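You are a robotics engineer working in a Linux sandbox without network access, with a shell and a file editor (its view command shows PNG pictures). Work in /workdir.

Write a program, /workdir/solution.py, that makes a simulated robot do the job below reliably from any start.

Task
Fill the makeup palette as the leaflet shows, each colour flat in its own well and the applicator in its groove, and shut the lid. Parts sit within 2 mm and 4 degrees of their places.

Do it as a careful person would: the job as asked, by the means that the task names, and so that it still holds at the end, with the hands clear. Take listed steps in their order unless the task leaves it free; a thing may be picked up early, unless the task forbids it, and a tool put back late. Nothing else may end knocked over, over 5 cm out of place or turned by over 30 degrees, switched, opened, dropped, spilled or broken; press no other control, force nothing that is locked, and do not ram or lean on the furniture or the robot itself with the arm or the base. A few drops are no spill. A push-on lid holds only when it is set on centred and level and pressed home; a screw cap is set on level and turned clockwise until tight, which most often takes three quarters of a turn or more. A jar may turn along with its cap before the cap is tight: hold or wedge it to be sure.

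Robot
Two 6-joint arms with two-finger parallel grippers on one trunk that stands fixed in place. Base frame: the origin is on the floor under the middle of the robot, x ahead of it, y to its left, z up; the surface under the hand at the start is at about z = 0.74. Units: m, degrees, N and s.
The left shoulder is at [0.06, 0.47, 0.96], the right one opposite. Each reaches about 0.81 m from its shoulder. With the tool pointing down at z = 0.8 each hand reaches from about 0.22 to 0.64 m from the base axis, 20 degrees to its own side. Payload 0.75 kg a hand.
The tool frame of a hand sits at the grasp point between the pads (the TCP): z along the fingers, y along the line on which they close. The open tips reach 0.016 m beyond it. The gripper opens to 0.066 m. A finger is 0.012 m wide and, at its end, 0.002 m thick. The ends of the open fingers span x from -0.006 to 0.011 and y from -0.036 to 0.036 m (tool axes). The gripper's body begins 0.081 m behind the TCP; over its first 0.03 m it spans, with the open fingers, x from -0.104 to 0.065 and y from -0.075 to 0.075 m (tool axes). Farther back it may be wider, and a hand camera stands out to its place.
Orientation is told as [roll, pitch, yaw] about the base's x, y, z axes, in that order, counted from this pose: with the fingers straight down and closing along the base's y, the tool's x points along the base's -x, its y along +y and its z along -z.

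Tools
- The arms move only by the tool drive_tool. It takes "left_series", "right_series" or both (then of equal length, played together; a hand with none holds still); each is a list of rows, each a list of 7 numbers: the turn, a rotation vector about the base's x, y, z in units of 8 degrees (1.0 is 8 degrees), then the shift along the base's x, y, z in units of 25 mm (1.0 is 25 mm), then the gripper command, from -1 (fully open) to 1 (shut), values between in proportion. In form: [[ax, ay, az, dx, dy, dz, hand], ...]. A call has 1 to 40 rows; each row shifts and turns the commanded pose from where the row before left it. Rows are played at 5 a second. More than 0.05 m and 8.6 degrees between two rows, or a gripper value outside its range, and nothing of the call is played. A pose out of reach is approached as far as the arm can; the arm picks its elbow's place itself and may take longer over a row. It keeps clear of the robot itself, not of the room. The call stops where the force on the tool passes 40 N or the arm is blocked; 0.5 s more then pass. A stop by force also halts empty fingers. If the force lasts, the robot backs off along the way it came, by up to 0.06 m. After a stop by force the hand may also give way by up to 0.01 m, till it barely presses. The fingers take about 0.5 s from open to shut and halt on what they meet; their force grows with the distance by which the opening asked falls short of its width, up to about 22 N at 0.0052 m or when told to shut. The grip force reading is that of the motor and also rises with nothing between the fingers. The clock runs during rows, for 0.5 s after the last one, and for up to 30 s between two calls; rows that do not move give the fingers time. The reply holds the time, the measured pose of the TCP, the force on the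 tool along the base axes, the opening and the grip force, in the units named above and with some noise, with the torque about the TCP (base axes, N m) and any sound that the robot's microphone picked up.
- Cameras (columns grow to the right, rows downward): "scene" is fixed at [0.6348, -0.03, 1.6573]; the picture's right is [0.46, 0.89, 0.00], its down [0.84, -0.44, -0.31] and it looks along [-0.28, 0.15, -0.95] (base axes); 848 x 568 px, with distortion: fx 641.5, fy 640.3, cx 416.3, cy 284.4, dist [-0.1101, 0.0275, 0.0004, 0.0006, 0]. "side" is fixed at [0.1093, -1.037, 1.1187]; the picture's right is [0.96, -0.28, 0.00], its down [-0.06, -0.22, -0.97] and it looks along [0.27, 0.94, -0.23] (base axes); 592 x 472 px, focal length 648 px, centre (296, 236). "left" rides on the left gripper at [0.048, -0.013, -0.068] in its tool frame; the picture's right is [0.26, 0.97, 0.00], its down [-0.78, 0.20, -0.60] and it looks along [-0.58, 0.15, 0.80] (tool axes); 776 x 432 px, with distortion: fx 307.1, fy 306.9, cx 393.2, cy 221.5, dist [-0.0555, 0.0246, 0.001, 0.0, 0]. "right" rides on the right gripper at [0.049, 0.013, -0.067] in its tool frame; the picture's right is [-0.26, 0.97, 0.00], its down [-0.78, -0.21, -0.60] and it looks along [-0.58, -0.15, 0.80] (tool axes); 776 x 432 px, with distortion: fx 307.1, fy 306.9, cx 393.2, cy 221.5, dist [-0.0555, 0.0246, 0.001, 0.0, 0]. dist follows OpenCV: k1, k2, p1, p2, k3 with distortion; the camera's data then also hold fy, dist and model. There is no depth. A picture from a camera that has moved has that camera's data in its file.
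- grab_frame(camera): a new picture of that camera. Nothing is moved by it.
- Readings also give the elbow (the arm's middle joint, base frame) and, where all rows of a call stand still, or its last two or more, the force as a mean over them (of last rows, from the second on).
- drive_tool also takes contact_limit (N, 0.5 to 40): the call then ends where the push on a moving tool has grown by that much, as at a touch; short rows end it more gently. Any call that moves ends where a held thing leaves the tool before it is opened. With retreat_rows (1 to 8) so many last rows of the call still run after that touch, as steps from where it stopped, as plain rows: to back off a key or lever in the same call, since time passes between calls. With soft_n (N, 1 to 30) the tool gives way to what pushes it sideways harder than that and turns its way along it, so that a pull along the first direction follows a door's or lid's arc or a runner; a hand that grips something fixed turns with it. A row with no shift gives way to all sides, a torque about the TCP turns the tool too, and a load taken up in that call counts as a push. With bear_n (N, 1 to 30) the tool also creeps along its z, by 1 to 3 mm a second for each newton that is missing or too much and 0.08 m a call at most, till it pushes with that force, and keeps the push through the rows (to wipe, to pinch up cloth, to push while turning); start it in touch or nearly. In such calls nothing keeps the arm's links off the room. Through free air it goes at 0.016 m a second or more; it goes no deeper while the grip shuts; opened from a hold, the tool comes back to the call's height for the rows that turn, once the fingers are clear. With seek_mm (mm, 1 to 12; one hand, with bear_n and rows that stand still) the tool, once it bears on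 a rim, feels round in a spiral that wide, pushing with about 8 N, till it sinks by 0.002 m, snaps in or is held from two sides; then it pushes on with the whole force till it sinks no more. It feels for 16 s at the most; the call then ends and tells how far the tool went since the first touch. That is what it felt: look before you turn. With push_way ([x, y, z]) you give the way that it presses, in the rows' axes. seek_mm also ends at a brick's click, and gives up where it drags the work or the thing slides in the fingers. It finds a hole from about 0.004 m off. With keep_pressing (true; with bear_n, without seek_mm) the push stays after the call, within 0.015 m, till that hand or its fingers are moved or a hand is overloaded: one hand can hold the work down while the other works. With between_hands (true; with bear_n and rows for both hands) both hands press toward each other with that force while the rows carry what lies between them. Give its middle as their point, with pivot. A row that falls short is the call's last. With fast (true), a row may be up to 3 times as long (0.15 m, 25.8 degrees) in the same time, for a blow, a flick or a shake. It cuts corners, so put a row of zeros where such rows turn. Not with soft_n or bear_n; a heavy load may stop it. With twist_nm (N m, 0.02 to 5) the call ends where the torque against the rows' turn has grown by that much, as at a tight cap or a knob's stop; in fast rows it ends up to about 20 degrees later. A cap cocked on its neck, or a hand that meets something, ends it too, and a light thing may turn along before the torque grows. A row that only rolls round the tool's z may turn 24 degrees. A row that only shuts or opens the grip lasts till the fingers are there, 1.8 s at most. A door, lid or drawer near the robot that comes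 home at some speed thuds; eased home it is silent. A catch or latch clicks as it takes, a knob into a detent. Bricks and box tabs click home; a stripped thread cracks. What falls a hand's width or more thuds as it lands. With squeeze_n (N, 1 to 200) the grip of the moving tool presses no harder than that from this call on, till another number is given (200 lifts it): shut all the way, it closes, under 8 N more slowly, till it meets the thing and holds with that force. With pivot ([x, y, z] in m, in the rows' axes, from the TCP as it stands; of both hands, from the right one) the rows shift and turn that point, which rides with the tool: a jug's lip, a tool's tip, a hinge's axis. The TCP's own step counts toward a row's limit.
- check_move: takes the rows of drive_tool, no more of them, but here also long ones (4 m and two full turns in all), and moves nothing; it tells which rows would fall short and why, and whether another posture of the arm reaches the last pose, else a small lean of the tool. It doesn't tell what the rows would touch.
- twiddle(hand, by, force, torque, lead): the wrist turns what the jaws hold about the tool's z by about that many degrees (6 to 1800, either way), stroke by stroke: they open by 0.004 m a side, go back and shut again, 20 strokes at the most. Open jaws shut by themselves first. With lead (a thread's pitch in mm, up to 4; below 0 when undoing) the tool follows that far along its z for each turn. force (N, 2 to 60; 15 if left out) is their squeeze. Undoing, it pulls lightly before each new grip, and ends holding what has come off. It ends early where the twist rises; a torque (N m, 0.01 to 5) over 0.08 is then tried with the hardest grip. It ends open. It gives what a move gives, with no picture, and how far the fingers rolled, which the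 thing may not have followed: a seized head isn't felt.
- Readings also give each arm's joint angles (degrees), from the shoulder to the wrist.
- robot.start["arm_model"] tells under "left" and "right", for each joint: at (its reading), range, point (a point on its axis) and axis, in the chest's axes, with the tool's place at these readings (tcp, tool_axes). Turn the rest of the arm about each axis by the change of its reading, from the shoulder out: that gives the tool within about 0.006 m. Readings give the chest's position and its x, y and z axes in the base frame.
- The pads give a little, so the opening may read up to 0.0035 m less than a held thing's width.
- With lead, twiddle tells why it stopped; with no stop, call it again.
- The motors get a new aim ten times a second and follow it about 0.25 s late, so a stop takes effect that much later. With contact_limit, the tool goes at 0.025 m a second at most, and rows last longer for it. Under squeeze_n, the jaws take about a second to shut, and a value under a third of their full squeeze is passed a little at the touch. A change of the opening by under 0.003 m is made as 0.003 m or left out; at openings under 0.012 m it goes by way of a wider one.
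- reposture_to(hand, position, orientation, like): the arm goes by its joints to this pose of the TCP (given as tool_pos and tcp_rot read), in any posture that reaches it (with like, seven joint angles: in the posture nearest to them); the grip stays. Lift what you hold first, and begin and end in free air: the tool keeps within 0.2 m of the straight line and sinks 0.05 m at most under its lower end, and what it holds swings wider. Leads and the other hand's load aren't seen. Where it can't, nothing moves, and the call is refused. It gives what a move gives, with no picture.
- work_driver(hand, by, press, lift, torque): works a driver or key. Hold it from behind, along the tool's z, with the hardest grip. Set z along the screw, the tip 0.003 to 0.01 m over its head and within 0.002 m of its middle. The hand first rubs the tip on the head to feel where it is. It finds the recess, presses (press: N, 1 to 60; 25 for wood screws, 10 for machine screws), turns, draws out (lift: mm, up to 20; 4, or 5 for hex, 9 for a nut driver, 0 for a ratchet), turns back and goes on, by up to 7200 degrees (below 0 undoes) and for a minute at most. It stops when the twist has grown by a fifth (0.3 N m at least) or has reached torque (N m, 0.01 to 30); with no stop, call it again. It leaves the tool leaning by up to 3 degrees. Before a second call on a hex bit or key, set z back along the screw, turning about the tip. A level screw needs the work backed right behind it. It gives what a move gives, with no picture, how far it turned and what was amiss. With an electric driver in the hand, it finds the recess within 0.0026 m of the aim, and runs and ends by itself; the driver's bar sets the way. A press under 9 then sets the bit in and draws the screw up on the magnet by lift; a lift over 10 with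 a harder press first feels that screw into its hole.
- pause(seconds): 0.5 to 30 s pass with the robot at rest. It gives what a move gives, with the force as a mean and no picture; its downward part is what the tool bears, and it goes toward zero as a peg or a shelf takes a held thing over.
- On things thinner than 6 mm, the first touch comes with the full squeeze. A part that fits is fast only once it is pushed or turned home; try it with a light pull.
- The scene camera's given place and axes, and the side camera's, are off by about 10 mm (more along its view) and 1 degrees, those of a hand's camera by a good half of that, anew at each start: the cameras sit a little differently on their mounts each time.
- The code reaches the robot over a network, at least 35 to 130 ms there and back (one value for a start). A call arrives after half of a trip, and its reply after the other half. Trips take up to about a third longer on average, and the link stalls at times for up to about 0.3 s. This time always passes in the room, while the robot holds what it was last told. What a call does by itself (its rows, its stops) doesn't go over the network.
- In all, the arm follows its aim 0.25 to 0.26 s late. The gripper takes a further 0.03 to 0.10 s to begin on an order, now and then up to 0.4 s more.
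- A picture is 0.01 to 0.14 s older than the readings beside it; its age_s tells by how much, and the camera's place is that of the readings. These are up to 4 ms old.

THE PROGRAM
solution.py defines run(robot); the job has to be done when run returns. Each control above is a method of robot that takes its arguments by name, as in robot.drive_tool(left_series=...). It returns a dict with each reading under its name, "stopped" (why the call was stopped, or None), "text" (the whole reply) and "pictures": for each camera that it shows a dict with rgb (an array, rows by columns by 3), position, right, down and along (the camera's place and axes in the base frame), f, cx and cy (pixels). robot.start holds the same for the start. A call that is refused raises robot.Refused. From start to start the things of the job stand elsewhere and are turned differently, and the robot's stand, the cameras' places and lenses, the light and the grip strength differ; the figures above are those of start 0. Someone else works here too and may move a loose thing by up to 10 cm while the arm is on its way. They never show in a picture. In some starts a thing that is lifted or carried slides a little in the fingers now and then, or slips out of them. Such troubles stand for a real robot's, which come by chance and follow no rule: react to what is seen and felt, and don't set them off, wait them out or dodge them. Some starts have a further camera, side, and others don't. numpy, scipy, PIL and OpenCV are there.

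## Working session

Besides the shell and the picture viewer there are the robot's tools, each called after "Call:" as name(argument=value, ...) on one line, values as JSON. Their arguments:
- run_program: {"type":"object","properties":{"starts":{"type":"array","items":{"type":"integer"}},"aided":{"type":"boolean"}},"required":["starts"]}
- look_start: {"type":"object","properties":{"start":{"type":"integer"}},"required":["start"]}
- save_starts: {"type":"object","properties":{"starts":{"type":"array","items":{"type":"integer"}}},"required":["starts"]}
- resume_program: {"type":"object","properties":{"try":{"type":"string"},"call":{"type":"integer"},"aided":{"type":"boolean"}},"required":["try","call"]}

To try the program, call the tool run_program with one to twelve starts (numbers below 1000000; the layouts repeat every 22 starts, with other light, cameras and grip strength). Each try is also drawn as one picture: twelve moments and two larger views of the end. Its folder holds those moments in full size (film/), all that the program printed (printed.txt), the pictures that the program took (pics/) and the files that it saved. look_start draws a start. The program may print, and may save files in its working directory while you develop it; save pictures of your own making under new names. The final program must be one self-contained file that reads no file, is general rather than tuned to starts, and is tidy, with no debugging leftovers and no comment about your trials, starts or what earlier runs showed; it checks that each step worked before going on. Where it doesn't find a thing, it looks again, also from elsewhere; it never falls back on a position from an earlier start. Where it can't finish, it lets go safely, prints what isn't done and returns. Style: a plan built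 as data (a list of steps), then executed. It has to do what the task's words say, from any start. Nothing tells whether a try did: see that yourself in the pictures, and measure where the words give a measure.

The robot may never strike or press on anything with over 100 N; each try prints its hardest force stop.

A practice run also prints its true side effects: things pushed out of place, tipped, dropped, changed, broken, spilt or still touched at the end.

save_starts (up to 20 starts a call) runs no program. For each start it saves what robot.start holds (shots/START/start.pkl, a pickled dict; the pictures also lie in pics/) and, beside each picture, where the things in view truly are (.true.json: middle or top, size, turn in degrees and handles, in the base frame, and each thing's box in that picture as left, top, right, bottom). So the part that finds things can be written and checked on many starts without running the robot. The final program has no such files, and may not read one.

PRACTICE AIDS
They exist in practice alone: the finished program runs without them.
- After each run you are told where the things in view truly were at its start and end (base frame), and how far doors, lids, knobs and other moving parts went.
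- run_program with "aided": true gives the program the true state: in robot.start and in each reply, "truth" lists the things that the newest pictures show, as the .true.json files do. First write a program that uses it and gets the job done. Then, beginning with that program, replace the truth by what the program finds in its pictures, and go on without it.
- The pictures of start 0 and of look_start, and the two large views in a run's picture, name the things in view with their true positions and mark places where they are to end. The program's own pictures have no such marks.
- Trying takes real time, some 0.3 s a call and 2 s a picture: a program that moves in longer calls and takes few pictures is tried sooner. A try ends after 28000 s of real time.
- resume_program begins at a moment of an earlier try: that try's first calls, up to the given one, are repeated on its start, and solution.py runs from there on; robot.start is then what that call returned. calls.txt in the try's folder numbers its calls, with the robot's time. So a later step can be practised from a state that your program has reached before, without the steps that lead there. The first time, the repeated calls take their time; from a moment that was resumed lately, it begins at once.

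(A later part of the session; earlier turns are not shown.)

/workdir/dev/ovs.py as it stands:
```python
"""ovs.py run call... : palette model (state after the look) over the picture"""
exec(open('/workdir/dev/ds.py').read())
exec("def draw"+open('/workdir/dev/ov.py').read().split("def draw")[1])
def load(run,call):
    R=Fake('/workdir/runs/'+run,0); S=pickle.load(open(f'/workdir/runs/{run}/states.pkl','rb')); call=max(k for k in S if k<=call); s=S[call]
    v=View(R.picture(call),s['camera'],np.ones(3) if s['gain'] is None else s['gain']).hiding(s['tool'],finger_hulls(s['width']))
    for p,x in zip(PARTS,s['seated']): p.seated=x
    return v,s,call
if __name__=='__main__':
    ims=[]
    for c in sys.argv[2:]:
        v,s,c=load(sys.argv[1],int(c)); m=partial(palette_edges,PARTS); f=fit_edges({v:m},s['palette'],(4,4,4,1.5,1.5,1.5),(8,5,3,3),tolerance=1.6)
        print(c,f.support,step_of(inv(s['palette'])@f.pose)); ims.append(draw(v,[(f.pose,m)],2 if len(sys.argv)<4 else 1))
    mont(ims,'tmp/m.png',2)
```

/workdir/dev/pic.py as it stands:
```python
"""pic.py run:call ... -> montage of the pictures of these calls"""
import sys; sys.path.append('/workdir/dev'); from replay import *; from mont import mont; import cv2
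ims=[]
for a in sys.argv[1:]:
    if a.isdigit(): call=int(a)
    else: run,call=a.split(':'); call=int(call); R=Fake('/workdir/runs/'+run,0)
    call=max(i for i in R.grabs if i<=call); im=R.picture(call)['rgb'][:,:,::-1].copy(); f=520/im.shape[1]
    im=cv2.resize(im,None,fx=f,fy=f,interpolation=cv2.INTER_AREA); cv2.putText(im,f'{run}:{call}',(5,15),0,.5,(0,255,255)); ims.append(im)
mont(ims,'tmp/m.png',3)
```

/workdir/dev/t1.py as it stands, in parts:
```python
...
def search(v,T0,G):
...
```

Call:
run_program(starts=[3,6,7,9,10,11,13,14,17,18,19,20], aided=true)

```text
start 3: the program ran to its end; ended at 1103 s after 644 calls; force stops 0; side effects: none; picture: runs/022_start3/film.png
truly, at the start (base frame, m): makeup palette middle [0.507, -0.055, 0.748], turned -95.0 degrees; white eyeshadow pan middle [0.515, 0.11, 0.76], turned -90.0 degrees; yellow eyeshadow pan middle [0.46, 0.11, 0.76], turned -90.0 degrees; orange eyeshadow pan middle [0.57, 0.165, 0.76], turned -90.0 degrees; red eyeshadow pan middle [0.46, 0.22, 0.76], turned -90.0 degrees; purple eyeshadow pan middle [0.57, 0.11, 0.76], turned -90.0 degrees; blue eyeshadow pan middle [0.515, 0.22, 0.76], turned -90.0 degrees; green eyeshadow pan middle [0.46, 0.165, 0.76], turned -90.0 degrees; brown eyeshadow pan middle [0.57, 0.22, 0.76], turned -90.0 degrees; black eyeshadow pan middle [0.515, 0.165, 0.76], turned -90.0 degrees; highlighter pan middle [0.529, -0.217, 0.76], turned -86.0 degrees; blusher pan middle [0.474, -0.218, 0.76], turned -86.0 degrees; bronzer pan middle [0.584, -0.216, 0.76], turned -86.0 degrees; applicator middle [0.53, -0.282, 0.76], turned 1.0 degrees; palette lid middle [0.611, -0.064, 0.82], turned to 112.8 degrees (shut 0.0, open 115.0);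 blusher board middle [0.529, -0.242, 0.748], turned -89.0 degrees
truly, at the end (base frame, m): makeup palette middle [0.45, -0.059, 0.748], turned -91.0 degrees; white eyeshadow pan middle [0.493, 0.009, 0.753], turned -115.0 degrees; yellow eyeshadow pan middle [0.493, -0.027, 0.753], turned -114.0 degrees; orange eyeshadow pan middle [0.492, -0.064, 0.753], turned -122.0 degrees; red eyeshadow pan middle [0.457, 0.009, 0.753], turned -129.0 degrees; purple eyeshadow pan middle [0.456, -0.027, 0.753], turned -101.0 degrees; blue eyeshadow pan middle [0.456, -0.063, 0.753], turned -131.0 degrees; green eyeshadow pan middle [0.42, 0.009, 0.753], turned -123.0 degrees; brown eyeshadow pan middle [0.42, -0.027, 0.753], turned -137.0 degrees; black eyeshadow pan middle [0.419, -0.062, 0.753], turned -121.0 degrees; highlighter pan middle [0.491, -0.118, 0.753], turned -91.0 degrees; blusher pan middle [0.456, -0.118, 0.753], turned -91.0 degrees; bronzer pan middle [0.419, -0.117, 0.753], turned -91.0 degrees; applicator middle [0.392, -0.059, 0.753], turned -90.0 degrees; blue towel middle [0.376, -0.786, 0.745], its own corners [[0.37, -0.841, 0.748], [0.241, -0.955, 0.743], [0.483, -0.957, 0.743], [0.529, -0.659, 0.743]], 72% lying open; blusher board middle [0.529, -0.242, 0.748], turned -89.0 degrees
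truly, parts that move: palette lid turns from 0 (shut) to 115 (open) degrees: 112.8 at the start, -0 to 115 on the way, -0 at the end
calibrate the right arm: the palette is not where it was
The palette is filled and shut.
calls 645 cpu 37.7

start 6: the program ran to its end; ended at 1354 s after 772 calls; force stops 0; side effects: none; picture: runs/022_start6/film.png
truly, at the start (base frame, m): makeup palette middle [0.465, -0.099, 0.748], turned -97.0 degrees; white eyeshadow pan middle [0.481, 0.06, 0.76], turned -91.0 degrees; yellow eyeshadow pan middle [0.426, 0.061, 0.76], turned -91.0 degrees; orange eyeshadow pan middle [0.538, 0.113, 0.76], turned -91.0 degrees; red eyeshadow pan middle [0.429, 0.171, 0.76], turned -91.0 degrees; purple eyeshadow pan middle [0.536, 0.058, 0.76], turned -91.0 degrees; blue eyeshadow pan middle [0.484, 0.17, 0.76], turned -91.0 degrees; green eyeshadow pan middle [0.428, 0.116, 0.76], turned -91.0 degrees; brown eyeshadow pan middle [0.539, 0.168, 0.76], turned -91.0 degrees; black eyeshadow pan middle [0.483, 0.115, 0.76], turned -91.0 degrees; highlighter pan middle [0.471, -0.271, 0.76], turned -85.0 degrees; blusher pan middle [0.416, -0.273, 0.76], turned -85.0 degrees; bronzer pan middle [0.526, -0.269, 0.76], turned -85.0 degrees; applicator middle [0.473, -0.335, 0.76], turned 2.0 degrees; eyeshadow board middle [0.483, 0.115, 0.748], turned -91.0 degrees; palette lid middle [0.569, -0.112, 0.82], turned to 112.8 degrees (shut 0.0, open 115.0)
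truly, at the end (base frame, m): makeup palette middle [0.467, -0.099, 0.748], turned -97.0 degrees; white eyeshadow pan middle [0.517, -0.037, 0.753], turned -125.0 degrees; yellow eyeshadow pan middle [0.512, -0.073, 0.753], turned -120.0 degrees; orange eyeshadow pan middle [0.507, -0.108, 0.753], turned -52.0 degrees; red eyeshadow pan middle [0.481, -0.032, 0.753], turned -73.0 degrees; purple eyeshadow pan middle [0.477, -0.067, 0.753], turned -91.0 degrees; blue eyeshadow pan middle [0.472, -0.104, 0.753], turned -79.0 degrees; green eyeshadow pan middle [0.445, -0.027, 0.753], turned -92.0 degrees; brown eyeshadow pan middle [0.441, -0.063, 0.753], turned -100.0 degrees; black eyeshadow pan middle [0.437, -0.099, 0.753], turned -78.0 degrees; highlighter pan middle [0.501, -0.161, 0.753], turned -97.0 degrees; blusher pan middle [0.465, -0.157, 0.753], turned -97.0 degrees; bronzer pan middle [0.429, -0.153, 0.753], turned -97.0 degrees; applicator middle [0.408, -0.091, 0.753], turned 83.0 degrees; blusher board middle [0.472, -0.296, 0.748], turned -88.0 degrees; heater plug middle [0.604, -0.36, 0.748], turned 90.0 degrees
truly, parts that move: palette lid turns from 0 (shut) to 115 (open) degrees: 112.8 at the start, -0 to 115 on the way, -0 at the end
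put the green in its place: the green doesn't lie flat in its well
The palette is filled and shut.
calls 773 cpu 56.8

start 7: the program ran to its end; ended at 1287 s after 704 calls; force stops 0; side effects: none; picture: runs/022_start7/film.png
truly, at the start (base frame, m): makeup palette middle [0.503, -0.092, 0.748], turned -97.0 degrees; white eyeshadow pan middle [0.515, 0.06, 0.76], turned -90.0 degrees; yellow eyeshadow pan middle [0.46, 0.06, 0.76], turned -90.0 degrees; orange eyeshadow pan middle [0.57, 0.115, 0.76], turned -90.0 degrees; red eyeshadow pan middle [0.46, 0.17, 0.76], turned -90.0 degrees; purple eyeshadow pan middle [0.57, 0.06, 0.76], turned -90.0 degrees; blue eyeshadow pan middle [0.515, 0.17, 0.76], turned -90.0 degrees; green eyeshadow pan middle [0.46, 0.115, 0.76], turned -90.0 degrees; brown eyeshadow pan middle [0.57, 0.17, 0.76], turned -90.0 degrees; black eyeshadow pan middle [0.515, 0.115, 0.76], turned -90.0 degrees; highlighter pan middle [0.523, -0.262, 0.76], turned -82.0 degrees; blusher pan middle [0.468, -0.266, 0.76], turned -82.0 degrees; bronzer pan middle [0.577, -0.257, 0.76], turned -82.0 degrees; applicator middle [0.528, -0.327, 0.76], turned 5.0 degrees; eyeshadow board middle [0.515, 0.115, 0.748], turned -90.0 degrees; palette lid middle [0.607, -0.105, 0.82], turned to 112.8 degrees (shut 0.0, open 115.0)
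truly, at the end (base frame, m): makeup palette middle [0.506, -0.091, 0.748], turned -96.0 degrees; white eyeshadow pan middle [0.555, -0.028, 0.753], turned -112.0 degrees; yellow eyeshadow pan middle [0.551, -0.065, 0.753], turned -126.0 degrees; orange eyeshadow pan middle [0.547, -0.1, 0.753], turned -119.0 degrees; red eyeshadow pan middle [0.52, -0.025, 0.753], turned -76.0 degrees; purple eyeshadow pan middle [0.516, -0.06, 0.753], turned -89.0 degrees; blue eyeshadow pan middle [0.512, -0.096, 0.753], turned -146.0 degrees; green eyeshadow pan middle [0.484, -0.02, 0.753], turned -112.0 degrees; brown eyeshadow pan middle [0.48, -0.056, 0.753], turned -120.0 degrees; black eyeshadow pan middle [0.476, -0.091, 0.753], turned -121.0 degrees; highlighter pan middle [0.541, -0.154, 0.753], turned -96.0 degrees; blusher pan middle [0.506, -0.149, 0.753], turned -96.0 degrees; bronzer pan middle [0.469, -0.145, 0.753], turned -96.0 degrees; applicator middle [0.448, -0.085, 0.753], turned -97.0 degrees; blusher board middle [0.525, -0.287, 0.748], turned -85.0 degrees
truly, parts that move: palette lid turns from 0 (shut) to 115 (open) degrees: 112.8 at the start, -0 to 115 on the way, -0 at the end
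put the white in its place: the palette is not where it was
The palette is filled and shut.
calls 705 cpu 64.1

start 9: the program ran to its end; ended at 2545 s after 1437 calls; force stops 0; side effects: none; picture: runs/022_start9/film.png
truly, at the start (base frame, m): makeup palette middle [0.492, -0.046, 0.748], turned -87.0 degrees; white eyeshadow pan middle [0.521, 0.112, 0.76], turned -93.0 degrees; yellow eyeshadow pan middle [0.466, 0.115, 0.76], turned -93.0 degrees; orange eyeshadow pan middle [0.579, 0.164, 0.76], turned -93.0 degrees; red eyeshadow pan middle [0.472, 0.225, 0.76], turned -93.0 degrees; purple eyeshadow pan middle [0.576, 0.109, 0.76], turned -93.0 degrees; blue eyeshadow pan middle [0.527, 0.222, 0.76], turned -93.0 degrees; green eyeshadow pan middle [0.469, 0.17, 0.76], turned -93.0 degrees; brown eyeshadow pan middle [0.582, 0.219, 0.76], turned -93.0 degrees; black eyeshadow pan middle [0.524, 0.167, 0.76], turned -93.0 degrees; highlighter pan middle [0.515, -0.22, 0.76], turned -87.0 degrees; blusher pan middle [0.46, -0.22, 0.76], turned -87.0 degrees; bronzer pan middle [0.57, -0.22, 0.76], turned -87.0 degrees; applicator middle [0.515, -0.285, 0.76], turned 0.0 degrees; palette lid middle [0.597, -0.04, 0.82], turned to 112.8 degrees (shut 0.0, open 115.0); blusher board middle [0.515, -0.245, 0.748], turned -90.0 degrees
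truly, at the end (base frame, m): makeup palette middle [0.495, -0.051, 0.748], turned -87.0 degrees; white eyeshadow pan middle [0.534, 0.019, 0.753], turned -111.0 degrees; yellow eyeshadow pan middle [0.535, -0.017, 0.753], turned -114.0 degrees; orange eyeshadow pan middle [0.537, -0.053, 0.753], turned -131.0 degrees; red eyeshadow pan middle [0.498, 0.017, 0.753], turned -119.0 degrees; purple eyeshadow pan middle [0.5, -0.019, 0.753], turned -97.0 degrees; blue eyeshadow pan middle [0.501, -0.055, 0.753], turned -92.0 degrees; green eyeshadow pan middle [0.462, 0.015, 0.753], turned -99.0 degrees; brown eyeshadow pan middle [0.463, -0.02, 0.753], turned -122.0 degrees; black eyeshadow pan middle [0.465, -0.057, 0.753], turned -115.0 degrees; highlighter pan middle [0.539, -0.107, 0.753], turned -87.0 degrees; blusher pan middle [0.504, -0.109, 0.753], turned -88.0 degrees; bronzer pan middle [0.467, -0.111, 0.753], turned -88.0 degrees; applicator middle [0.436, -0.053, 0.753], turned -87.0 degrees; blue towel middle [0.376, -0.786, 0.745], its own corners [[0.37, -0.841, 0.748], [0.241, -0.955, 0.743], [0.483, -0.957, 0.743], [0.529, -0.659, 0.743]], 72% lying open; blusher board middle [0.515, -0.245, 0.748], turned -90.0 degrees
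truly, parts that move: palette lid turns from 0 (shut) to 115 (open) degrees: 112.8 at the start, -0 to 115 on the way, -0 at the end
put the green in its place: the green doesn't lie flat in its well
put the green in its place: the green doesn't lie flat in its well
put the applicator in its place: the applicator doesn't go into its well
put the applicator in its place: the applicator doesn't lie flat in its well
check that every part lies in its place: the black is not where it was
check that every part lies in its place: the black is not where it was
check that every part lies in its place: the black is not where it was
check that every part lies in its place: the black doesn't lie flat in its well
The palette is filled and shut.
calls 1438 cpu 156.6

start 10: the program ran to its end; ended at 2320 s after 1086 calls; force stops 1, the hardest at 40 N; side effects: none; picture: runs/022_start10/film.png
truly, at the start (base frame, m): makeup palette middle [0.453, -0.036, 0.748], turned 175.0 degrees; white eyeshadow pan middle [0.465, 0.11, 0.76], turned -90.0 degrees; yellow eyeshadow pan middle [0.41, 0.11, 0.76], turned -90.0 degrees; orange eyeshadow pan middle [0.52, 0.165, 0.76], turned -90.0 degrees; red eyeshadow pan middle [0.41, 0.22, 0.76], turned -90.0 degrees; purple eyeshadow pan middle [0.52, 0.11, 0.76], turned -90.0 degrees; blue eyeshadow pan middle [0.465, 0.22, 0.76], turned -90.0 degrees; green eyeshadow pan middle [0.41, 0.165, 0.76], turned -90.0 degrees; brown eyeshadow pan middle [0.52, 0.22, 0.76], turned -90.0 degrees; black eyeshadow pan middle [0.465, 0.165, 0.76], turned -90.0 degrees; highlighter pan middle [0.468, -0.214, 0.76], turned -88.0 degrees; blusher pan middle [0.413, -0.212, 0.76], turned -88.0 degrees; bronzer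 pan middle [0.523, -0.215, 0.76], turned -88.0 degrees; applicator middle [0.467, -0.279, 0.76], turned -1.0 degrees; palette lid middle [0.444, -0.141, 0.82], turned to 113.5 degrees (shut 0.0, open 115.0); eyeshadow board middle [0.465, 0.165, 0.748], turned -90.0 degrees
truly, at the end (base frame, m): makeup palette middle [0.454, -0.037, 0.748], turned 175.0 degrees; white eyeshadow pan middle [0.518, -0.085, 0.753], turned -68.0 degrees; yellow eyeshadow pan middle [0.483, -0.082, 0.753], turned -71.0 degrees; orange eyeshadow pan middle [0.447, -0.078, 0.753], turned -96.0 degrees; red eyeshadow pan middle [0.521, -0.048, 0.753], turned -53.0 degrees; purple eyeshadow pan middle [0.486, -0.046, 0.753], turned -86.0 degrees; blue eyeshadow pan middle [0.45, -0.042, 0.753], turned -97.0 degrees; green eyeshadow pan middle [0.525, -0.013, 0.753], turned -74.0 degrees; brown eyeshadow pan middle [0.489, -0.01, 0.753], turned -94.0 degrees; black eyeshadow pan middle [0.454, -0.006, 0.753], turned -102.0 degrees; highlighter pan middle [0.393, -0.073, 0.753], turned -5.0 degrees; blusher pan middle [0.396, -0.037, 0.753], turned 175.0 degrees; bronzer pan middle [0.399, -0.001, 0.753], turned 176.0 degrees; applicator middle [0.46, 0.022, 0.753], turned -5.0 degrees; blusher board middle [0.468, -0.239, 0.748], turned -91.0 degrees; blue towel middle [0.326, -0.786, 0.745], its own corners [[0.321, -0.841, 0.748], [0.191, -0.955, 0.743], [0.433, -0.957, 0.743], [0.479, -0.659, 0.743]], 72% lying open
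truly, parts that move: palette lid turns from 0 (shut) to 115 (open) degrees: 113.5 at the start, -0 to 115 on the way, -0 at the end
put the white in its place: the palette is not where it was
put the white in its place: the palette is not where it was
put the white in its place: the palette is not where it was
put the white in its place: the palette is not where it was
put the white in its place: the palette is not where it was
put the white in its place: the palette is not where it was
put the white in its place: the palette is not where it was
put the white in its place: the palette is not where it was
shut the lid: the right arm was stopped: stopped in row 3 (right hand): the force on the tool passed its limit at 40 N (the readings are from after the stop); the commanded pose is now the measured one
Not done: put the white in its place
calls 1087 cpu 229.3

start 11: the program ran to its end; ended at 1859 s after 861 calls; force stops 0; side effects: none; picture: runs/022_start11/film.png
truly, at the start (base frame, m): makeup palette middle [0.511, -0.005, 0.748], turned -96.0 degrees; white eyeshadow pan middle [0.515, 0.16, 0.76], turned -90.0 degrees; yellow eyeshadow pan middle [0.46, 0.16, 0.76], turned -90.0 degrees; orange eyeshadow pan middle [0.57, 0.215, 0.76], turned -90.0 degrees; red eyeshadow pan middle [0.46, 0.27, 0.76], turned -90.0 degrees; purple eyeshadow pan middle [0.57, 0.16, 0.76], turned -90.0 degrees; blue eyeshadow pan middle [0.515, 0.27, 0.76], turned -90.0 degrees; green eyeshadow pan middle [0.46, 0.215, 0.76], turned -90.0 degrees; brown eyeshadow pan middle [0.57, 0.27, 0.76], turned -90.0 degrees; black eyeshadow pan middle [0.515, 0.215, 0.76], turned -90.0 degrees; highlighter pan middle [0.515, -0.17, 0.76], turned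 -87.0 degrees; blusher pan middle [0.46, -0.17, 0.76], turned -87.0 degrees; bronzer pan middle [0.57, -0.17, 0.76], turned -87.0 degrees; applicator middle [0.515, -0.235, 0.76], turned 0.0 degrees; eyeshadow board middle [0.515, 0.215, 0.748], turned -90.0 degrees; palette lid middle [0.615, -0.017, 0.82], turned to 112.8 degrees (shut 0.0, open 115.0)
truly, at the end (base frame, m): makeup palette middle [0.514, -0.011, 0.748], turned -97.0 degrees; white eyeshadow pan middle [0.564, 0.053, 0.753], turned -108.0 degrees; yellow eyeshadow pan middle [0.56, 0.016, 0.753], turned -113.0 degrees; orange eyeshadow pan middle [0.555, -0.019, 0.753], turned -128.0 degrees; red eyeshadow pan middle [0.528, 0.057, 0.753], turned -127.0 degrees; purple eyeshadow pan middle [0.523, 0.021, 0.753], turned -108.0 degrees; blue eyeshadow pan middle [0.52, -0.015, 0.753], turned -142.0 degrees; green eyeshadow pan middle [0.493, 0.061, 0.753], turned -108.0 degrees; brown eyeshadow pan middle [0.488, 0.025, 0.753], turned -126.0 degrees; black eyeshadow pan middle [0.484, -0.01, 0.753], turned -130.0 degrees; highlighter pan middle [0.549, -0.073, 0.753], turned -97.0 degrees; blusher pan middle [0.514, -0.068, 0.753], turned -97.0 degrees; bronzer pan middle [0.477, -0.064, 0.753], turned -96.0 degrees; applicator middle [0.456, -0.003, 0.753], turned -97.0 degrees; blue towel middle [0.376, -0.736, 0.745], its own corners [[0.37, -0.791, 0.748], [0.241, -0.905, 0.743], [0.483, -0.907, 0.743], [0.529, -0.609, 0.743]], 72% lying open; eyeshadow board middle [0.515, 0.215, 0.748], turned -90.0 degrees
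truly, parts that move: palette lid turns from 0 (shut) to 115 (open) degrees: 112.8 at the start, 112.8 to 115 on the way, 115 at the end
put the black in its place: the black doesn't lie flat in its well
put the black in its place: the black is nowhere to be seen
check that every part lies in its place: the black is nowhere to be seen
check that every part lies in its place: the black is nowhere to be seen
check that every part lies in its place: the black is nowhere to be seen
check that every part lies in its place: the black is nowhere to be seen
check that every part lies in its place: the black is nowhere to be seen
check that every part lies in its place: the black is nowhere to be seen
check that every part lies in its place: the black is nowhere to be seen
check that every part lies in its place: the black is nowhere to be seen
Not done: check that every part lies in its place; shut the lid
calls 862 cpu 67.6

start 13: the program ran to its end; ended at 1052 s after 614 calls; force stops 0; side effects: none; picture: runs/022_start13/film.png
truly, at the start (base frame, m): makeup palette middle [0.492, -0.038, 0.748], turned -96.0 degrees; white eyeshadow pan middle [0.515, 0.11, 0.76], turned -90.0 degrees; yellow eyeshadow pan middle [0.46, 0.11, 0.76], turned -90.0 degrees; orange eyeshadow pan middle [0.57, 0.165, 0.76], turned -90.0 degrees; red eyeshadow pan middle [0.46, 0.22, 0.76], turned -90.0 degrees; purple eyeshadow pan middle [0.57, 0.11, 0.76], turned -90.0 degrees; blue eyeshadow pan middle [0.515, 0.22, 0.76], turned -90.0 degrees; green eyeshadow pan middle [0.46, 0.165, 0.76], turned -90.0 degrees; brown eyeshadow pan middle [0.57, 0.22, 0.76], turned -90.0 degrees; black eyeshadow pan middle [0.515, 0.165, 0.76], turned -90.0 degrees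; highlighter pan middle [0.515, -0.22, 0.76], turned -87.0 degrees; blusher pan middle [0.46, -0.22, 0.76], turned -87.0 degrees; bronzer pan middle [0.57, -0.22, 0.76], turned -87.0 degrees; applicator middle [0.515, -0.285, 0.76], turned 0.0 degrees; blusher board middle [0.515, -0.245, 0.748], turned -90.0 degrees; palette lid middle [0.596, -0.05, 0.82], turned to 112.8 degrees (shut 0.0, open 115.0)
truly, at the end (base frame, m): makeup palette middle [0.497, -0.041, 0.748], turned -95.0 degrees; white eyeshadow pan middle [0.545, 0.024, 0.753], turned -106.0 degrees; yellow eyeshadow pan middle [0.542, -0.012, 0.753], turned -120.0 degrees; orange eyeshadow pan middle [0.538, -0.048, 0.753], turned -126.0 degrees; red eyeshadow pan middle [0.509, 0.027, 0.753], turned -117.0 degrees; purple eyeshadow pan middle [0.506, -0.01, 0.753], turned -106.0 degrees; blue eyeshadow pan middle [0.503, -0.045, 0.753], turned -137.0 degrees; green eyeshadow pan middle [0.473, 0.03, 0.753], turned -97.0 degrees; brown eyeshadow pan middle [0.47, -0.006, 0.753], turned -127.0 degrees; black eyeshadow pan middle [0.467, -0.042, 0.753], turned -116.0 degrees; highlighter pan middle [0.533, -0.103, 0.753], turned -95.0 degrees; blusher pan middle [0.498, -0.099, 0.753], turned -95.0 degrees; bronzer pan middle [0.462, -0.096, 0.753], turned -95.0 degrees; applicator middle [0.439, -0.035, 0.753], turned -95.0 degrees; blue towel middle [0.376, -0.786, 0.745], its own corners [[0.37, -0.841, 0.748], [0.241, -0.955, 0.743], [0.483, -0.957, 0.743], [0.529, -0.659, 0.743]], 72% lying open; blusher board middle [0.515, -0.245, 0.748], turned -90.0 degrees
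truly, parts that move: palette lid turns from 0 (shut) to 115 (open) degrees: 112.8 at the start, -0 to 115 on the way, -0 at the end
put the applicator in its place: the fingers don't get round the applicator
The palette is filled and shut.
calls 615 cpu 36.3

start 14: the program ran to its end; ended at 1357 s after 794 calls; force stops 0; side effects: none; picture: runs/022_start14/film.png
truly, at the start (base frame, m): makeup palette middle [0.513, -0.009, 0.748], turned -94.0 degrees; white eyeshadow pan middle [0.54, 0.16, 0.76], turned -90.0 degrees; yellow eyeshadow pan middle [0.485, 0.16, 0.76], turned -90.0 degrees; orange eyeshadow pan middle [0.595, 0.215, 0.76], turned -90.0 degrees; red eyeshadow pan middle [0.486, 0.27, 0.76], turned -90.0 degrees; purple eyeshadow pan middle [0.595, 0.16, 0.76], turned -90.0 degrees; blue eyeshadow pan middle [0.541, 0.27, 0.76], turned -90.0 degrees; green eyeshadow pan middle [0.485, 0.215, 0.76], turned -90.0 degrees; brown eyeshadow pan middle [0.596, 0.27, 0.76], turned -90.0 degrees; black eyeshadow pan middle [0.54, 0.215, 0.76], turned -90.0 degrees; highlighter pan middle [0.515, -0.17, 0.76], turned -87.0 degrees; blusher pan middle [0.46, -0.17, 0.76], turned -87.0 degrees; bronzer pan middle [0.57, -0.17, 0.76], turned -87.0 degrees; applicator middle [0.515, -0.235, 0.76], turned 0.0 degrees; eyeshadow board middle [0.54, 0.215, 0.748], turned -90.0 degrees; palette lid middle [0.617, -0.016, 0.82], turned to 112.8 degrees (shut 0.0, open 115.0)
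truly, at the end (base frame, m): makeup palette middle [0.514, -0.014, 0.748], turned -94.0 degrees; white eyeshadow pan middle [0.56, 0.051, 0.753], turned -125.0 degrees; yellow eyeshadow pan middle [0.557, 0.015, 0.753], turned -121.0 degrees; orange eyeshadow pan middle [0.555, -0.021, 0.753], turned -124.0 degrees; red eyeshadow pan middle [0.524, 0.054, 0.753], turned -132.0 degrees; purple eyeshadow pan middle [0.522, 0.017, 0.753], turned -105.0 degrees; blue eyeshadow pan middle [0.519, -0.018, 0.753], turned -144.0 degrees; green eyeshadow pan middle [0.488, 0.056, 0.753], turned -116.0 degrees; brown eyeshadow pan middle [0.485, 0.02, 0.753], turned -127.0 degrees; black eyeshadow pan middle [0.484, -0.016, 0.753], turned -131.0 degrees; highlighter pan middle [0.552, -0.075, 0.753], turned -94.0 degrees; blusher pan middle [0.515, -0.073, 0.753], turned -93.0 degrees; bronzer pan middle [0.48, -0.07, 0.753], turned -93.0 degrees; applicator middle [0.455, -0.011, 0.753], turned -93.0 degrees; blue towel middle [0.376, -0.736, 0.745], its own corners [[0.37, -0.791, 0.748], [0.241, -0.905, 0.743], [0.483, -0.907, 0.743], [0.529, -0.609, 0.743]], 72% lying open
truly, parts that move: palette lid turns from 0 (shut) to 115 (open) degrees: 112.8 at the start, -0 to 115 on the way, -0 at the end
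put the orange in its place: the orange doesn't go into its well
put the blusher in its place: the right arm was stopped: stopped in row 13 (right hand): the held thing left the tool; the commanded pose is now the measured one
put the blusher in its place: the blusher doesn't lie flat in its well
The palette is filled and shut.
calls 795 cpu 45.7

start 17: the program ran to its end; ended at 1544 s after 880 calls; force stops 0; side effects: none; picture: runs/022_start17/film.png
truly, at the start (base frame, m): makeup palette middle [0.439, -0.1, 0.748], turned -104.0 degrees; white eyeshadow pan middle [0.465, 0.06, 0.76], turned -90.0 degrees; yellow eyeshadow pan middle [0.41, 0.06, 0.76], turned -90.0 degrees; orange eyeshadow pan middle [0.52, 0.115, 0.76], turned -90.0 degrees; red eyeshadow pan middle [0.41, 0.17, 0.76], turned -90.0 degrees; purple eyeshadow pan middle [0.52, 0.06, 0.76], turned -90.0 degrees; blue eyeshadow pan middle [0.465, 0.17, 0.76], turned -90.0 degrees; green eyeshadow pan middle [0.41, 0.115, 0.76], turned -90.0 degrees; brown eyeshadow pan middle [0.52, 0.17, 0.76], turned -90.0 degrees; black eyeshadow pan middle [0.465, 0.115, 0.76], turned -90.0 degrees; highlighter pan middle [0.465, -0.27, 0.76], turned -87.0 degrees; blusher pan middle [0.41, -0.27, 0.76], turned -87.0 degrees; bronzer pan middle [0.52, -0.27, 0.76], turned -87.0 degrees; applicator middle [0.465, -0.335, 0.76], turned 0.0 degrees; palette lid middle [0.541, -0.124, 0.82], turned to 112.8 degrees (shut 0.0, open 115.0); blusher board middle [0.465, -0.295, 0.748], turned -90.0 degrees
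truly, at the end (base frame, m): makeup palette middle [0.447, -0.103, 0.748], turned -104.0 degrees; white eyeshadow pan middle [0.503, -0.046, 0.753], turned -130.0 degrees; yellow eyeshadow pan middle [0.495, -0.081, 0.753], turned -122.0 degrees; orange eyeshadow pan middle [0.486, -0.116, 0.753], turned -54.0 degrees; red eyeshadow pan middle [0.468, -0.038, 0.753], turned -89.0 degrees; purple eyeshadow pan middle [0.459, -0.073, 0.753], turned -94.0 degrees; blue eyeshadow pan middle [0.451, -0.108, 0.753], turned -84.0 degrees; green eyeshadow pan middle [0.433, -0.03, 0.753], turned -78.0 degrees; brown eyeshadow pan middle [0.425, -0.064, 0.753], turned -100.0 degrees; black eyeshadow pan middle [0.416, -0.099, 0.753], turned -110.0 degrees; highlighter pan middle [0.474, -0.168, 0.753], turned -103.0 degrees; blusher pan middle [0.439, -0.161, 0.753], turned -104.0 degrees; bronzer pan middle [0.404, -0.152, 0.753], turned -103.0 degrees; applicator middle [0.39, -0.088, 0.753], turned 76.0 degrees; blusher board middle [0.465, -0.295, 0.748], turned -90.0 degrees
truly, parts that move: palette lid turns from 0 (shut) to 115 (open) degrees: 112.8 at the start, -0 to 115 on the way, -0 at the end
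put the green in its place: the palette is not where it was
put the brown in its place: the brown doesn't lie flat in its well
put the black in its place: the black doesn't lie flat in its well
put the black in its place: the right arm was stopped: stopped in row 11 (right hand): the held thing left the tool; the commanded pose is now the measured one
The palette is filled and shut.
calls 881 cpu 75.0

start 18: the program ran to its end; ended at 1137 s after 639 calls; force stops 0; side effects: none; picture: runs/022_start18/film.png
truly, at the start (base frame, m): makeup palette middle [0.446, -0.162, 0.748], turned -88.0 degrees; white eyeshadow pan middle [0.486, 0.011, 0.76], turned -87.0 degrees; yellow eyeshadow pan middle [0.431, 0.008, 0.76], turned -87.0 degrees; orange eyeshadow pan middle [0.538, 0.069, 0.76], turned -87.0 degrees; red eyeshadow pan middle [0.425, 0.117, 0.76], turned -87.0 degrees; purple eyeshadow pan middle [0.541, 0.014, 0.76], turned -87.0 degrees; blue eyeshadow pan middle [0.48, 0.121, 0.76], turned -87.0 degrees; green eyeshadow pan middle [0.428, 0.062, 0.76], turned -87.0 degrees; brown eyeshadow pan middle [0.535, 0.124, 0.76], turned -87.0 degrees; black eyeshadow pan middle [0.483, 0.066, 0.76], turned -87.0 degrees; highlighter pan middle [0.465, -0.32, 0.76], turned -87.0 degrees; blusher pan middle [0.41, -0.32, 0.76], turned -87.0 degrees; bronzer pan middle [0.52, -0.32, 0.76], turned -87.0 degrees; applicator middle [0.465, -0.385, 0.76], turned 0.0 degrees; eyeshadow board middle [0.483, 0.066, 0.748], turned -87.0 degrees; palette lid middle [0.551, -0.159, 0.82], turned to 112.8 degrees (shut 0.0, open 115.0)
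truly, at the end (base frame, m): makeup palette middle [0.393, -0.128, 0.748], turned -96.0 degrees; white eyeshadow pan middle [0.441, -0.065, 0.753], turned -91.0 degrees; yellow eyeshadow pan middle [0.437, -0.101, 0.753], turned -102.0 degrees; orange eyeshadow pan middle [0.434, -0.137, 0.753], turned -124.0 degrees; red eyeshadow pan middle [0.406, -0.062, 0.753], turned -113.0 degrees; purple eyeshadow pan middle [0.402, -0.098, 0.753], turned -103.0 degrees; blue eyeshadow pan middle [0.398, -0.133, 0.753], turned -84.0 degrees; green eyeshadow pan middle [0.37, -0.058, 0.753], turned -93.0 degrees; brown eyeshadow pan middle [0.366, -0.094, 0.753], turned -103.0 degrees; black eyeshadow pan middle [0.363, -0.129, 0.753], turned -84.0 degrees; highlighter pan middle [0.428, -0.19, 0.753], turned -96.0 degrees; blusher pan middle [0.392, -0.187, 0.753], turned -96.0 degrees; bronzer pan middle [0.356, -0.183, 0.753], turned -96.0 degrees; applicator middle [0.335, -0.123, 0.753], turned 84.0 degrees; blusher board middle [0.465, -0.345, 0.748], turned -90.0 degrees; heater plug middle [0.604, -0.41, 0.748], turned 90.0 degrees
truly, parts that move: palette lid turns from 0 (shut) to 115 (open) degrees: 112.8 at the start, -0 to 115 on the way, -0 at the end
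calibrate the right arm: the palette is not where it was
put the blusher in its place: the right arm was stopped: stopped in row 9 (right hand): the held thing left the tool; the commanded pose is now the measured one
put the blusher in its place: the blusher is not squarely between the fingers
The palette is filled and shut.
calls 640 cpu 38.4

start 19: the program ran to its end; ended at 1733 s after 1006 calls; force stops 0; side effects: none; picture: runs/022_start19/film.png
truly, at the start (base frame, m): makeup palette middle [0.499, 0.045, 0.748], turned -85.0 degrees; white eyeshadow pan middle [0.526, 0.203, 0.76], turned -94.0 degrees; yellow eyeshadow pan middle [0.471, 0.207, 0.76], turned -94.0 degrees; orange eyeshadow pan middle [0.585, 0.254, 0.76], turned -94.0 degrees; red eyeshadow pan middle [0.48, 0.317, 0.76], turned -94.0 degrees; purple eyeshadow pan middle [0.581, 0.199, 0.76], turned -94.0 degrees; blue eyeshadow pan middle [0.535, 0.313, 0.76], turned -94.0 degrees; green eyeshadow pan middle [0.475, 0.262, 0.76], turned -94.0 degrees; brown eyeshadow pan middle [0.589, 0.308, 0.76], turned -94.0 degrees; black eyeshadow pan middle [0.53, 0.258, 0.76], turned -94.0 degrees; highlighter pan middle [0.527, -0.114, 0.76], turned -89.0 degrees; blusher pan middle [0.472, -0.112, 0.76], turned -89.0 degrees; bronzer pan middle [0.582, -0.115, 0.76], turned -89.0 degrees; applicator middle [0.525, -0.179, 0.76], turned -2.0 degrees; eyeshadow board middle [0.53, 0.258, 0.748], turned -94.0 degrees; palette lid middle [0.604, 0.054, 0.82], turned to 112.8 degrees (shut 0.0, open 115.0)
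truly, at the end (base frame, m): makeup palette middle [0.508, 0.042, 0.748], turned -85.0 degrees; white eyeshadow pan middle [0.543, 0.113, 0.753], turned -110.0 degrees; yellow eyeshadow pan middle [0.547, 0.077, 0.753], turned -120.0 degrees; orange eyeshadow pan middle [0.55, 0.042, 0.753], turned -122.0 degrees; red eyeshadow pan middle [0.508, 0.11, 0.753], turned -133.0 degrees; purple eyeshadow pan middle [0.511, 0.074, 0.753], turned -110.0 degrees; blue eyeshadow pan middle [0.514, 0.038, 0.753], turned -106.0 degrees; green eyeshadow pan middle [0.472, 0.107, 0.753], turned -107.0 degrees; brown eyeshadow pan middle [0.475, 0.071, 0.753], turned -146.0 degrees; black eyeshadow pan middle [0.479, 0.035, 0.753], turned -100.0 degrees; highlighter pan middle [0.371, -0.14, 0.744], turned 0.0 degrees; blusher pan middle [0.518, -0.015, 0.753], turned -85.0 degrees; bronzer pan middle [0.482, -0.018, 0.753], turned -84.0 degrees; applicator middle [0.449, 0.037, 0.753], turned 95.0 degrees; blue towel middle [0.376, -0.686, 0.745], its own corners [[0.37, -0.741, 0.748], [0.241, -0.855, 0.743], [0.483, -0.857, 0.743], [0.529, -0.559, 0.743]], 72% lying open; eyeshadow board middle [0.53, 0.258, 0.748], turned -94.0 degrees
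truly, parts that move: palette lid turns from 0 (shut) to 115 (open) degrees: 112.8 at the start, 112.8 to 115 on the way, 115 at the end
put the purple in its place: the purple doesn't lie flat in its well
put the highlighter in its place: the right arm was stopped: stopped in row 11 (right hand): the held thing left the tool; the commanded pose is now the measured one
put the highlighter in its place: the highlighter is not squarely between the fingers
put the highlighter in its place: the fingers don't get round the highlighter
put the highlighter in its place: the fingers don't get round the highlighter
put the highlighter in its place: the fingers don't get round the highlighter
put the highlighter in its place: the fingers don't get round the highlighter
put the highlighter in its place: the fingers don't get round the highlighter
put the highlighter in its place: the highlighter is not where it was
check that every part lies in its place: the highlighter is nowhere to be seen
shut the lid: no hand reaches behind the lid
shut the lid: no hand reaches behind the lid
shut the lid: no hand reaches behind the lid
shut the lid: no hand reaches behind the lid
shut the lid: no hand reaches behind the lid
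shut the lid: no hand reaches behind the lid
shut the lid: no hand reaches behind the lid
shut the lid: no hand reaches behind the lid
Not done: put the highlighter in its place; shut the lid
calls 1007 cpu 95.7

start 20: the program ran to its end; ended at 1598 s after 873 calls; force stops 0; side effects: none; picture: runs/022_start20/film.png
truly, at the start (base frame, m): makeup palette middle [0.488, -0.111, 0.748], turned -91.0 degrees; white eyeshadow pan middle [0.515, 0.06, 0.76], turned -90.0 degrees; yellow eyeshadow pan middle [0.46, 0.06, 0.76], turned -90.0 degrees; orange eyeshadow pan middle [0.57, 0.115, 0.76], turned -90.0 degrees; red eyeshadow pan middle [0.46, 0.17, 0.76], turned -90.0 degrees; purple eyeshadow pan middle [0.57, 0.06, 0.76], turned -90.0 degrees; blue eyeshadow pan middle [0.515, 0.17, 0.76], turned -90.0 degrees; green eyeshadow pan middle [0.46, 0.115, 0.76], turned -90.0 degrees; brown eyeshadow pan middle [0.57, 0.17, 0.76], turned -90.0 degrees; black eyeshadow pan middle [0.515, 0.115, 0.76], turned -90.0 degrees; highlighter pan middle [0.515, -0.27, 0.76], turned -87.0 degrees; blusher pan middle [0.46, -0.27, 0.76], turned -87.0 degrees; bronzer pan middle [0.57, -0.27, 0.76], turned -87.0 degrees; applicator middle [0.515, -0.335, 0.76], turned 0.0 degrees; eyeshadow board middle [0.515, 0.115, 0.748], turned -90.0 degrees; palette lid middle [0.593, -0.112, 0.82], turned to 112.8 degrees (shut 0.0, open 115.0)
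truly, at the end (base frame, m): makeup palette middle [0.494, -0.109, 0.748], turned -90.0 degrees; white eyeshadow pan middle [0.536, -0.041, 0.753], turned -118.0 degrees; yellow eyeshadow pan middle [0.536, -0.077, 0.753], turned -118.0 degrees; orange eyeshadow pan middle [0.536, -0.113, 0.753], turned -138.0 degrees; red eyeshadow pan middle [0.5, -0.042, 0.753], turned -80.0 degrees; purple eyeshadow pan middle [0.5, -0.077, 0.753], turned -90.0 degrees; blue eyeshadow pan middle [0.5, -0.114, 0.753], turned -160.0 degrees; green eyeshadow pan middle [0.464, -0.041, 0.753], turned -90.0 degrees; brown eyeshadow pan middle [0.464, -0.078, 0.753], turned -98.0 degrees; black eyeshadow pan middle [0.465, -0.113, 0.753], turned -86.0 degrees; highlighter pan middle [0.536, -0.167, 0.753], turned -90.0 degrees; blusher pan middle [0.5, -0.167, 0.753], turned -90.0 degrees; bronzer pan middle [0.464, -0.167, 0.753], turned -90.0 degrees; applicator middle [0.436, -0.109, 0.753], turned -90.0 degrees; blusher board middle [0.515, -0.295, 0.748], turned -90.0 degrees
truly, parts that move: palette lid turns from 0 (shut) to 115 (open) degrees: 112.8 at the start, -0 to 115 on the way, -0 at the end
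put the black in its place: the black doesn't lie flat in its well
check that every part lies in its place: the black doesn't lie flat in its well
The palette is filled and shut.
calls 874 cpu 86.1
```

```bash
cd /workdir; cat > dev/rel2.py <<'E'
import re,sys,glob,numpy as np
rows=[]
for f in sorted(glob.glob(f'/workdir/runs/{sys.argv[1]}*/debug.txt')):
    T=[l for l in open(f).read().split('\n') if re.search(r'pressed:|TRUTH|at release|\] lie ',l)]
    for i,l in enumerate(T):
        if 'pressed:' in l and i+3<len(T) and 'TRUTH' in T[i+1] and 'TRUTH' in T[i+3]:
            num=lambda s:[float(x) for x in re.search(r'\[([-\d. e]+)\](?! (TRUTH|pressed|at rel))',s[7:]).group(1).split()]
            tilt=lambda s:int(re.search(r'tilt (\d+)',s).group(1))
            after=[x for x in T[i+4:i+6] if 'TRUTH' in x] if i+4<len(T) and '] lie' in T[i+4] else []
            rows.append((f.split('/')[-2][4:],int(l[1:l.index(']')]),T[i+1].split()[2],float(re.search(r'free ([-\d.]+)',l).group(1)),-num(l)[2],num(T[i+1])[2],tilt(T[i+1]),-num(T[i+2])[2],num(T[i+3])[2],tilt(T[i+3]),(num(after[0])[2],tilt(after[0])) if after else None))
print(len(rows),'rocked',sum(r[4]<4.3 for r in rows),'hung',sum(r[-1] is not None and r[-1][1]>2 for r in rows),'not released',sum(r[-1] is None for r in rows))
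print('swung before',sum(r[6]>=5 for r in rows),'after',sum(r[9]>=5 for r in rows),'high before',sum(r[5]>=7 for r in rows),'after',sum(r[8]>=7 for r in rows))
for r in rows:
    if r[-1] is None or r[-1][1]>2 or r[-1][0]>3 or r[6]>=6: print(*r)
E
python3 dev/rel2.py 022; grep -E "lie black" runs/022_start*/debug.txt | cut -c1-150
```

```text
175 rocked 147 hung 9 not released 9
swung before 12 after 19 high before 24 after 10
start14 139 orange 2.6 1.84 7.0 1 1.66 7.0 2 None
start14 157 orange 2.6 1.93 7.0 1 1.55 7.0 2 None
start14 178 orange 2.6 1.68 7.0 1 1.57 7.0 4 None
start14 195 orange 2.6 1.73 7.0 3 1.1 7.0 6 None
start14 589 blusher 10.3 3.5 13.0 30 6.88 10.0 21 (5.0, 7)
start17 195 orange 4.1 3.07 5.0 9 4.31 4.0 2 (3.0, 0)
start17 431 brown 3.4 1.3 7.0 1 3.22 5.0 10 (5.0, 10)
start17 557 black 3.9 1.65 6.0 0 3.59 5.0 8 (5.0, 8)
start19 235 purple 3.6 2.23 6.0 1 3.41 5.0 7 (5.0, 9)
start19 318 purple 3.5 3.05 5.0 10 3.34 5.0 8 (3.0, 0)
start20 210 orange 4.9 3.82 5.0 8 4.51 4.0 4 (3.0, 0)
start20 523 black 3.4 1.76 7.0 0 2.65 6.0 6 (5.0, 9)
start3 376 brown 4.0 3.51 5.0 8 3.72 5.0 8 (3.0, 0)
start6 380 green 4.2 3.65 5.0 7 4.3 5.0 10 (5.0, 8)
start6 470 green 4.1 3.68 5.0 8 4.53 4.0 4 (3.0, 0)
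start9 120 yellow 4.2 3.64 5.0 1 2.13 6.0 3 None
start9 352 green 3.9 3.52 5.0 9 3.58 5.0 8 (5.0, 8)
start9 438 green 4.4 3.14 5.0 10 3.65 5.0 12 (6.0, 12)
start9 782 applicator -0.8 -0.44 9.0 1 -0.62 9.0 1 None
start9 813 applicator -0.8 -0.23 9.0 1 -0.41 9.0 0 None
start9 838 applicator -0.8 -0.39 9.0 1 -0.85 10.0 0 None
start9 878 applicator -0.8 -0.22 9.0 1 -1.48 10.0 0 None
start9 927 applicator 4.5 2.72 5.0 3 2.75 5.0 3 (5.0, 3)
runs/022_start10/debug.txt:[795] lie black 1.0 76 [-0.63  0.07 -0.18 -1.28  0.59  0.  ] highest 0.1
runs/022_start10/debug.txt:[1060] lie black 1.0 76 [-0.7   0.04 -0.11 -0.85  0.41 -0.  ] highest 0.1
runs/022_start11/debug.txt:[394] lie black 1.0 76 [-0.37  0.24 -0.29 -0.19  1.94  0.  ] highest 0.2
runs/022_start11/debug.txt:[421] lie black 1.0 76 [-0.4   0.23  0.03 -0.46  0.84  0.  ] highest 0.2
runs/022_start11/debug.txt:[593] lie black 1.0 76 [-0.36  0.17 -0.27 -1.21  1.8   0.01] highest 0.2
runs/022_start11/debug.txt:[628] lie black 1.0 76 [-0.35  0.19 -0.28 -1.52  1.84  0.01] highest 0.3
runs/022_start11/debug.txt:[663] lie black 1.0 76 [-0.31  0.21 -0.39 -1.53  1.7   0.  ] highest 0.1
runs/022_start11/debug.txt:[698] lie black 1.0 76 [-0.34  0.17 -0.23 -1.18  2.22  0.  ] highest 0.3
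runs/022_start11/debug.txt:[733] lie black 1.0 76 [-0.32  0.17 -0.23 -1.05  2.23  0.  ] highest 0.3
runs/022_start11/debug.txt:[768] lie black 1.0 76 [-0.32  0.21 -0.39 -1.65  1.87  0.01] highest 0.2
runs/022_start11/debug.txt:[803] lie black 1.0 76 [-0.32  0.19 -0.2  -1.36  2.1   0.01] highest 0.4
runs/022_start11/debug.txt:[838] lie black 1.0 76 [-0.33  0.2  -0.28 -1.76  1.91  0.01] highest 0.3
runs/022_start13/debug.txt:[397] lie black 1.0 76 [0.28 0.61 0.11 0.33 0.47 0.  ] highest 0.2
runs/022_start13/debug.txt:[596] lie black 1.0 76 [ 0.05  0.62  0.   -1.25 -0.28  0.  ] highest 0.3
runs/022_start14/debug.txt:[500] lie black 1.0 76 [-0.26  0.32 -0.4  -0.04  2.05  0.01] highest 0.1
runs/022_start14/debug.txt:[783] lie black 1.0 76 [-0.41  0.3  -0.26 -1.87  1.88  0.  ] highest 0.3
runs/022_start17/debug.txt:[565] lie black 1.0 76 [ 0.16  0.24  1.94  5.18 -6.02  0.01] highest 3.7
runs/022_start17/debug.txt:[570] lie black 1.0 76 [ 0.18  0.27  1.75  5.19 -6.    0.  ] highest 3.5
runs/022_start17/debug.txt:[689] lie black 0.97 74 [ 0.05 -0.27  0.52 -1.02  0.77  0.  ] highest 0.8
runs/022_start18/debug.txt:[408] lie black 1.0 76 [-0.02  0.5   0.29 -0.14  0.19  0.  ] highest 0.3
runs/022_start18/debug.txt:[626] lie black 1.0 76 [-0.13  0.34 -0.06  1.43  0.35  0.  ] highest 0.3
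runs/022_start19/debug.txt:[487] lie black 1.0 76 [ 0.6   0.63  0.15  0.04 -0.32  0.  ] highest 0.2
runs/022_start19/debug.txt:[953] lie black 1.0 76 [ 0.37  0.71  0.15  1.17 -0.66  0.  ] highest 0.5
runs/022_start19/debug.txt:[988] lie black 1.0 76 [ 0.33  0.72  0.15  0.62 -0.28  0.  ] highest 0.3
runs/022_start20/debug.txt:[531] lie black 1.0 76 [ 0.21  0.11  1.71  6.88 -5.6   0.  ] highest 3.7
runs/022_start20/debug.txt:[538] lie black 1.0 76 [ 0.19  0.16  1.77  4.74 -5.42 -0.02] highest 3.4
runs/022_start20/debug.txt:[612] lie black 1.0 76 [ 0.15 -0.6  -0.04 -0.54 -0.05  0.  ] highest 0.1
runs/022_start20/debug.txt:[780] lie black 0.75 57 [-0.13 -1.73  3.46 -4.6   1.02  0.  ] highest 4.5
runs/022_start20/debug.txt:[852] lie black 0.63 48 [ 0.69  1.86  5.44 -0.04 -6.32 -0.01] highest 6.9
runs/022_start20/debug.txt:[865] lie black 1.0 76 [-0.38  0.73 -0.02 -0.9   0.62  0.  ] highest 0.2
runs/022_start3/debug.txt:[429] lie black 1.0 76 [-0.23 -0.34 -0.32  0.25  2.23  0.01] highest 0.2
runs/022_start3/debug.txt:[620] lie black 1.0 76 [-0.38 -0.16 -0.95 -3.64 -1.    0.01] highest -0.1
runs/022_start6/debug.txt:[577] lie black 1.0 76 [ 0.14  0.65  0.26 -0.02  0.33  0.  ] highest 0.3
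runs/022_start6/debug.txt:[758] lie black 1.0 76 [ 0.12  0.74 -0.17 -1.44  0.43  0.  ] highest 0.2
runs/022_start7/debug.txt:[532] lie black 1.0 76 [-0.24  0.19 -0.05 -2.24  2.2   0.01] highest 0.7
runs/022_start9/debug.txt:[597] lie black 1.0 76 [-0.13  0.48 -0.1  -0.36  2.65  0.  ] highest 0.5
runs/022_start9/debug.txt:[1074] lie black 0.61 46 [ 0.2  -1.2   5.64 -6.35  0.43  0.  ] highest 7.1
runs/022_start9/debug.txt:[1357] lie black 0.8 61 [ 1.12 -0.46  3.69 -6.78 -1.52  0.03] highest 5.3
runs/022_start9/debug.txt:[1409] lie black 1.0 76 [ 0.52  0.03 -0.14 -1.33 -0.57  0.01] highest 0.2
```

```bash
cd /workdir && cat dev/a6.py dev/a8.py; grep -E "inspect black" runs/022_start*/debug.txt | cut -c1-100 | head -20; python3 dev/pic.py 022_start11:392 394 421 022_start20:778 780 852 022_start9:1072 1074 1357
```

```text
"""a6.py part run:call ... : crops round a part's seat with its model"""
exec(open('/workdir/dev/ovs.py').read().split("if __name__")[0])
p=[p for p in PARTS if p.name==sys.argv[1]][0]; ims=[]
for a in sys.argv[2:]:
    run,c=a.split(':'); v,s,c=load(run,int(c)); m=partial(palette_edges,PARTS)
    f=fit_edges({v.hiding(s['palette']@p.seat,[p.hull(3)]):m},s['palette'],(4,4,4,1.5,1.5,1.5),(8,5,3,3),tolerance=1.6)
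    fr=f.pose@p.seat; im=draw(v,[(fr,partial(part_edges,p))],3); px=v.project(fr,p.hull(8))*3
    x0,y0=np.maximum(px.min(0),0).astype(int); x1,y1=px.max(0).astype(int); im=im[y0:y1,x0:x1]
    if im.shape[0]>im.shape[1]: im=np.rot90(im).copy()
    k=min(780/im.shape[1],330/im.shape[0]); im=cv2.resize(im,None,fx=k,fy=k,interpolation=cv2.INTER_AREA); im=np.pad(im,((0,331-im.shape[0]),(0,781-im.shape[1]),(0,0)))
    cv2.putText(im,f'{run}:{c} eye {np.round(v.eye(fr))}',(5,15),0,.5,(0,255,255)); ims.append(im)
mont(ims,'tmp/m.png',2)
"""replays lie_of on recorded examinations"""
exec(open('/workdir/dev/ovs.py').read().split("if __name__")[0])
import re
VERBOSE=1; np.set_printoptions(legacy='1.25')
for run in sys.argv[2:]:
    S=pickle.load(open(f'/workdir/runs/{run}/states.pkl','rb')); L=open(f'runs/{run}/debug.txt').read().split('\n')
    for n,l in enumerate(L):
        m=re.match(r'\[(\d+)\] lie (\w+)',l)
        if not m or not re.match(sys.argv[1],m[2]): continue
        p=[p for p in PARTS if p.name==m[2]][0]; views=[]
        for c in sorted(k for k in S if k<=int(m[1]))[-2:]:
            v,s,c=load(run,c); f=fit_edges({v.hiding(s['palette']@p.seat,[p.hull(3)]):partial(palette_edges,PARTS)},s['palette'],(4,4,4,1.5,1.5,1.5),(8,5,3,3),tolerance=1.6)
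            v.pose=inv(f.pose)@v.pose; views.append(v)
        print(run,m[1],L[n+1].split(p.name)[1][:45] if p.name in L[n+1] else '',end=' '); lie,flat=lie_of(p,views)
        if not flat: print('      NOT FLAT' if lie is not None else '      NONE')
runs/022_start10/debug.txt:  [1004] inspect black 0.47 1.6 False
runs/022_start11/debug.txt:  [582] inspect black 0.68 1.3 False
runs/022_start13/debug.txt:  [585] inspect black 0.61 0.7 False
runs/022_start14/debug.txt:  [772] inspect black 0.55 0.5 False
runs/022_start17/debug.txt:  [861] inspect black 0.82 0.9 True
runs/022_start18/debug.txt:  [616] inspect black 0.74 0.8 False
runs/022_start19/debug.txt:  [942] inspect black 0.66 1.0 False
runs/022_start19/debug.txt:  [977] inspect black 0.63 0.7 False
runs/022_start20/debug.txt:  [775] inspect black 0.58 2.1 False
runs/022_start3/debug.txt:  [609] inspect black 1.0 1.6 False
runs/022_start6/debug.txt:  [747] inspect black 0.61 0.2 False
runs/022_start7/debug.txt:  [691] inspect black 0.84 0.8 True
runs/022_start9/debug.txt:  [1025] inspect black 0.13 1.1 False
```

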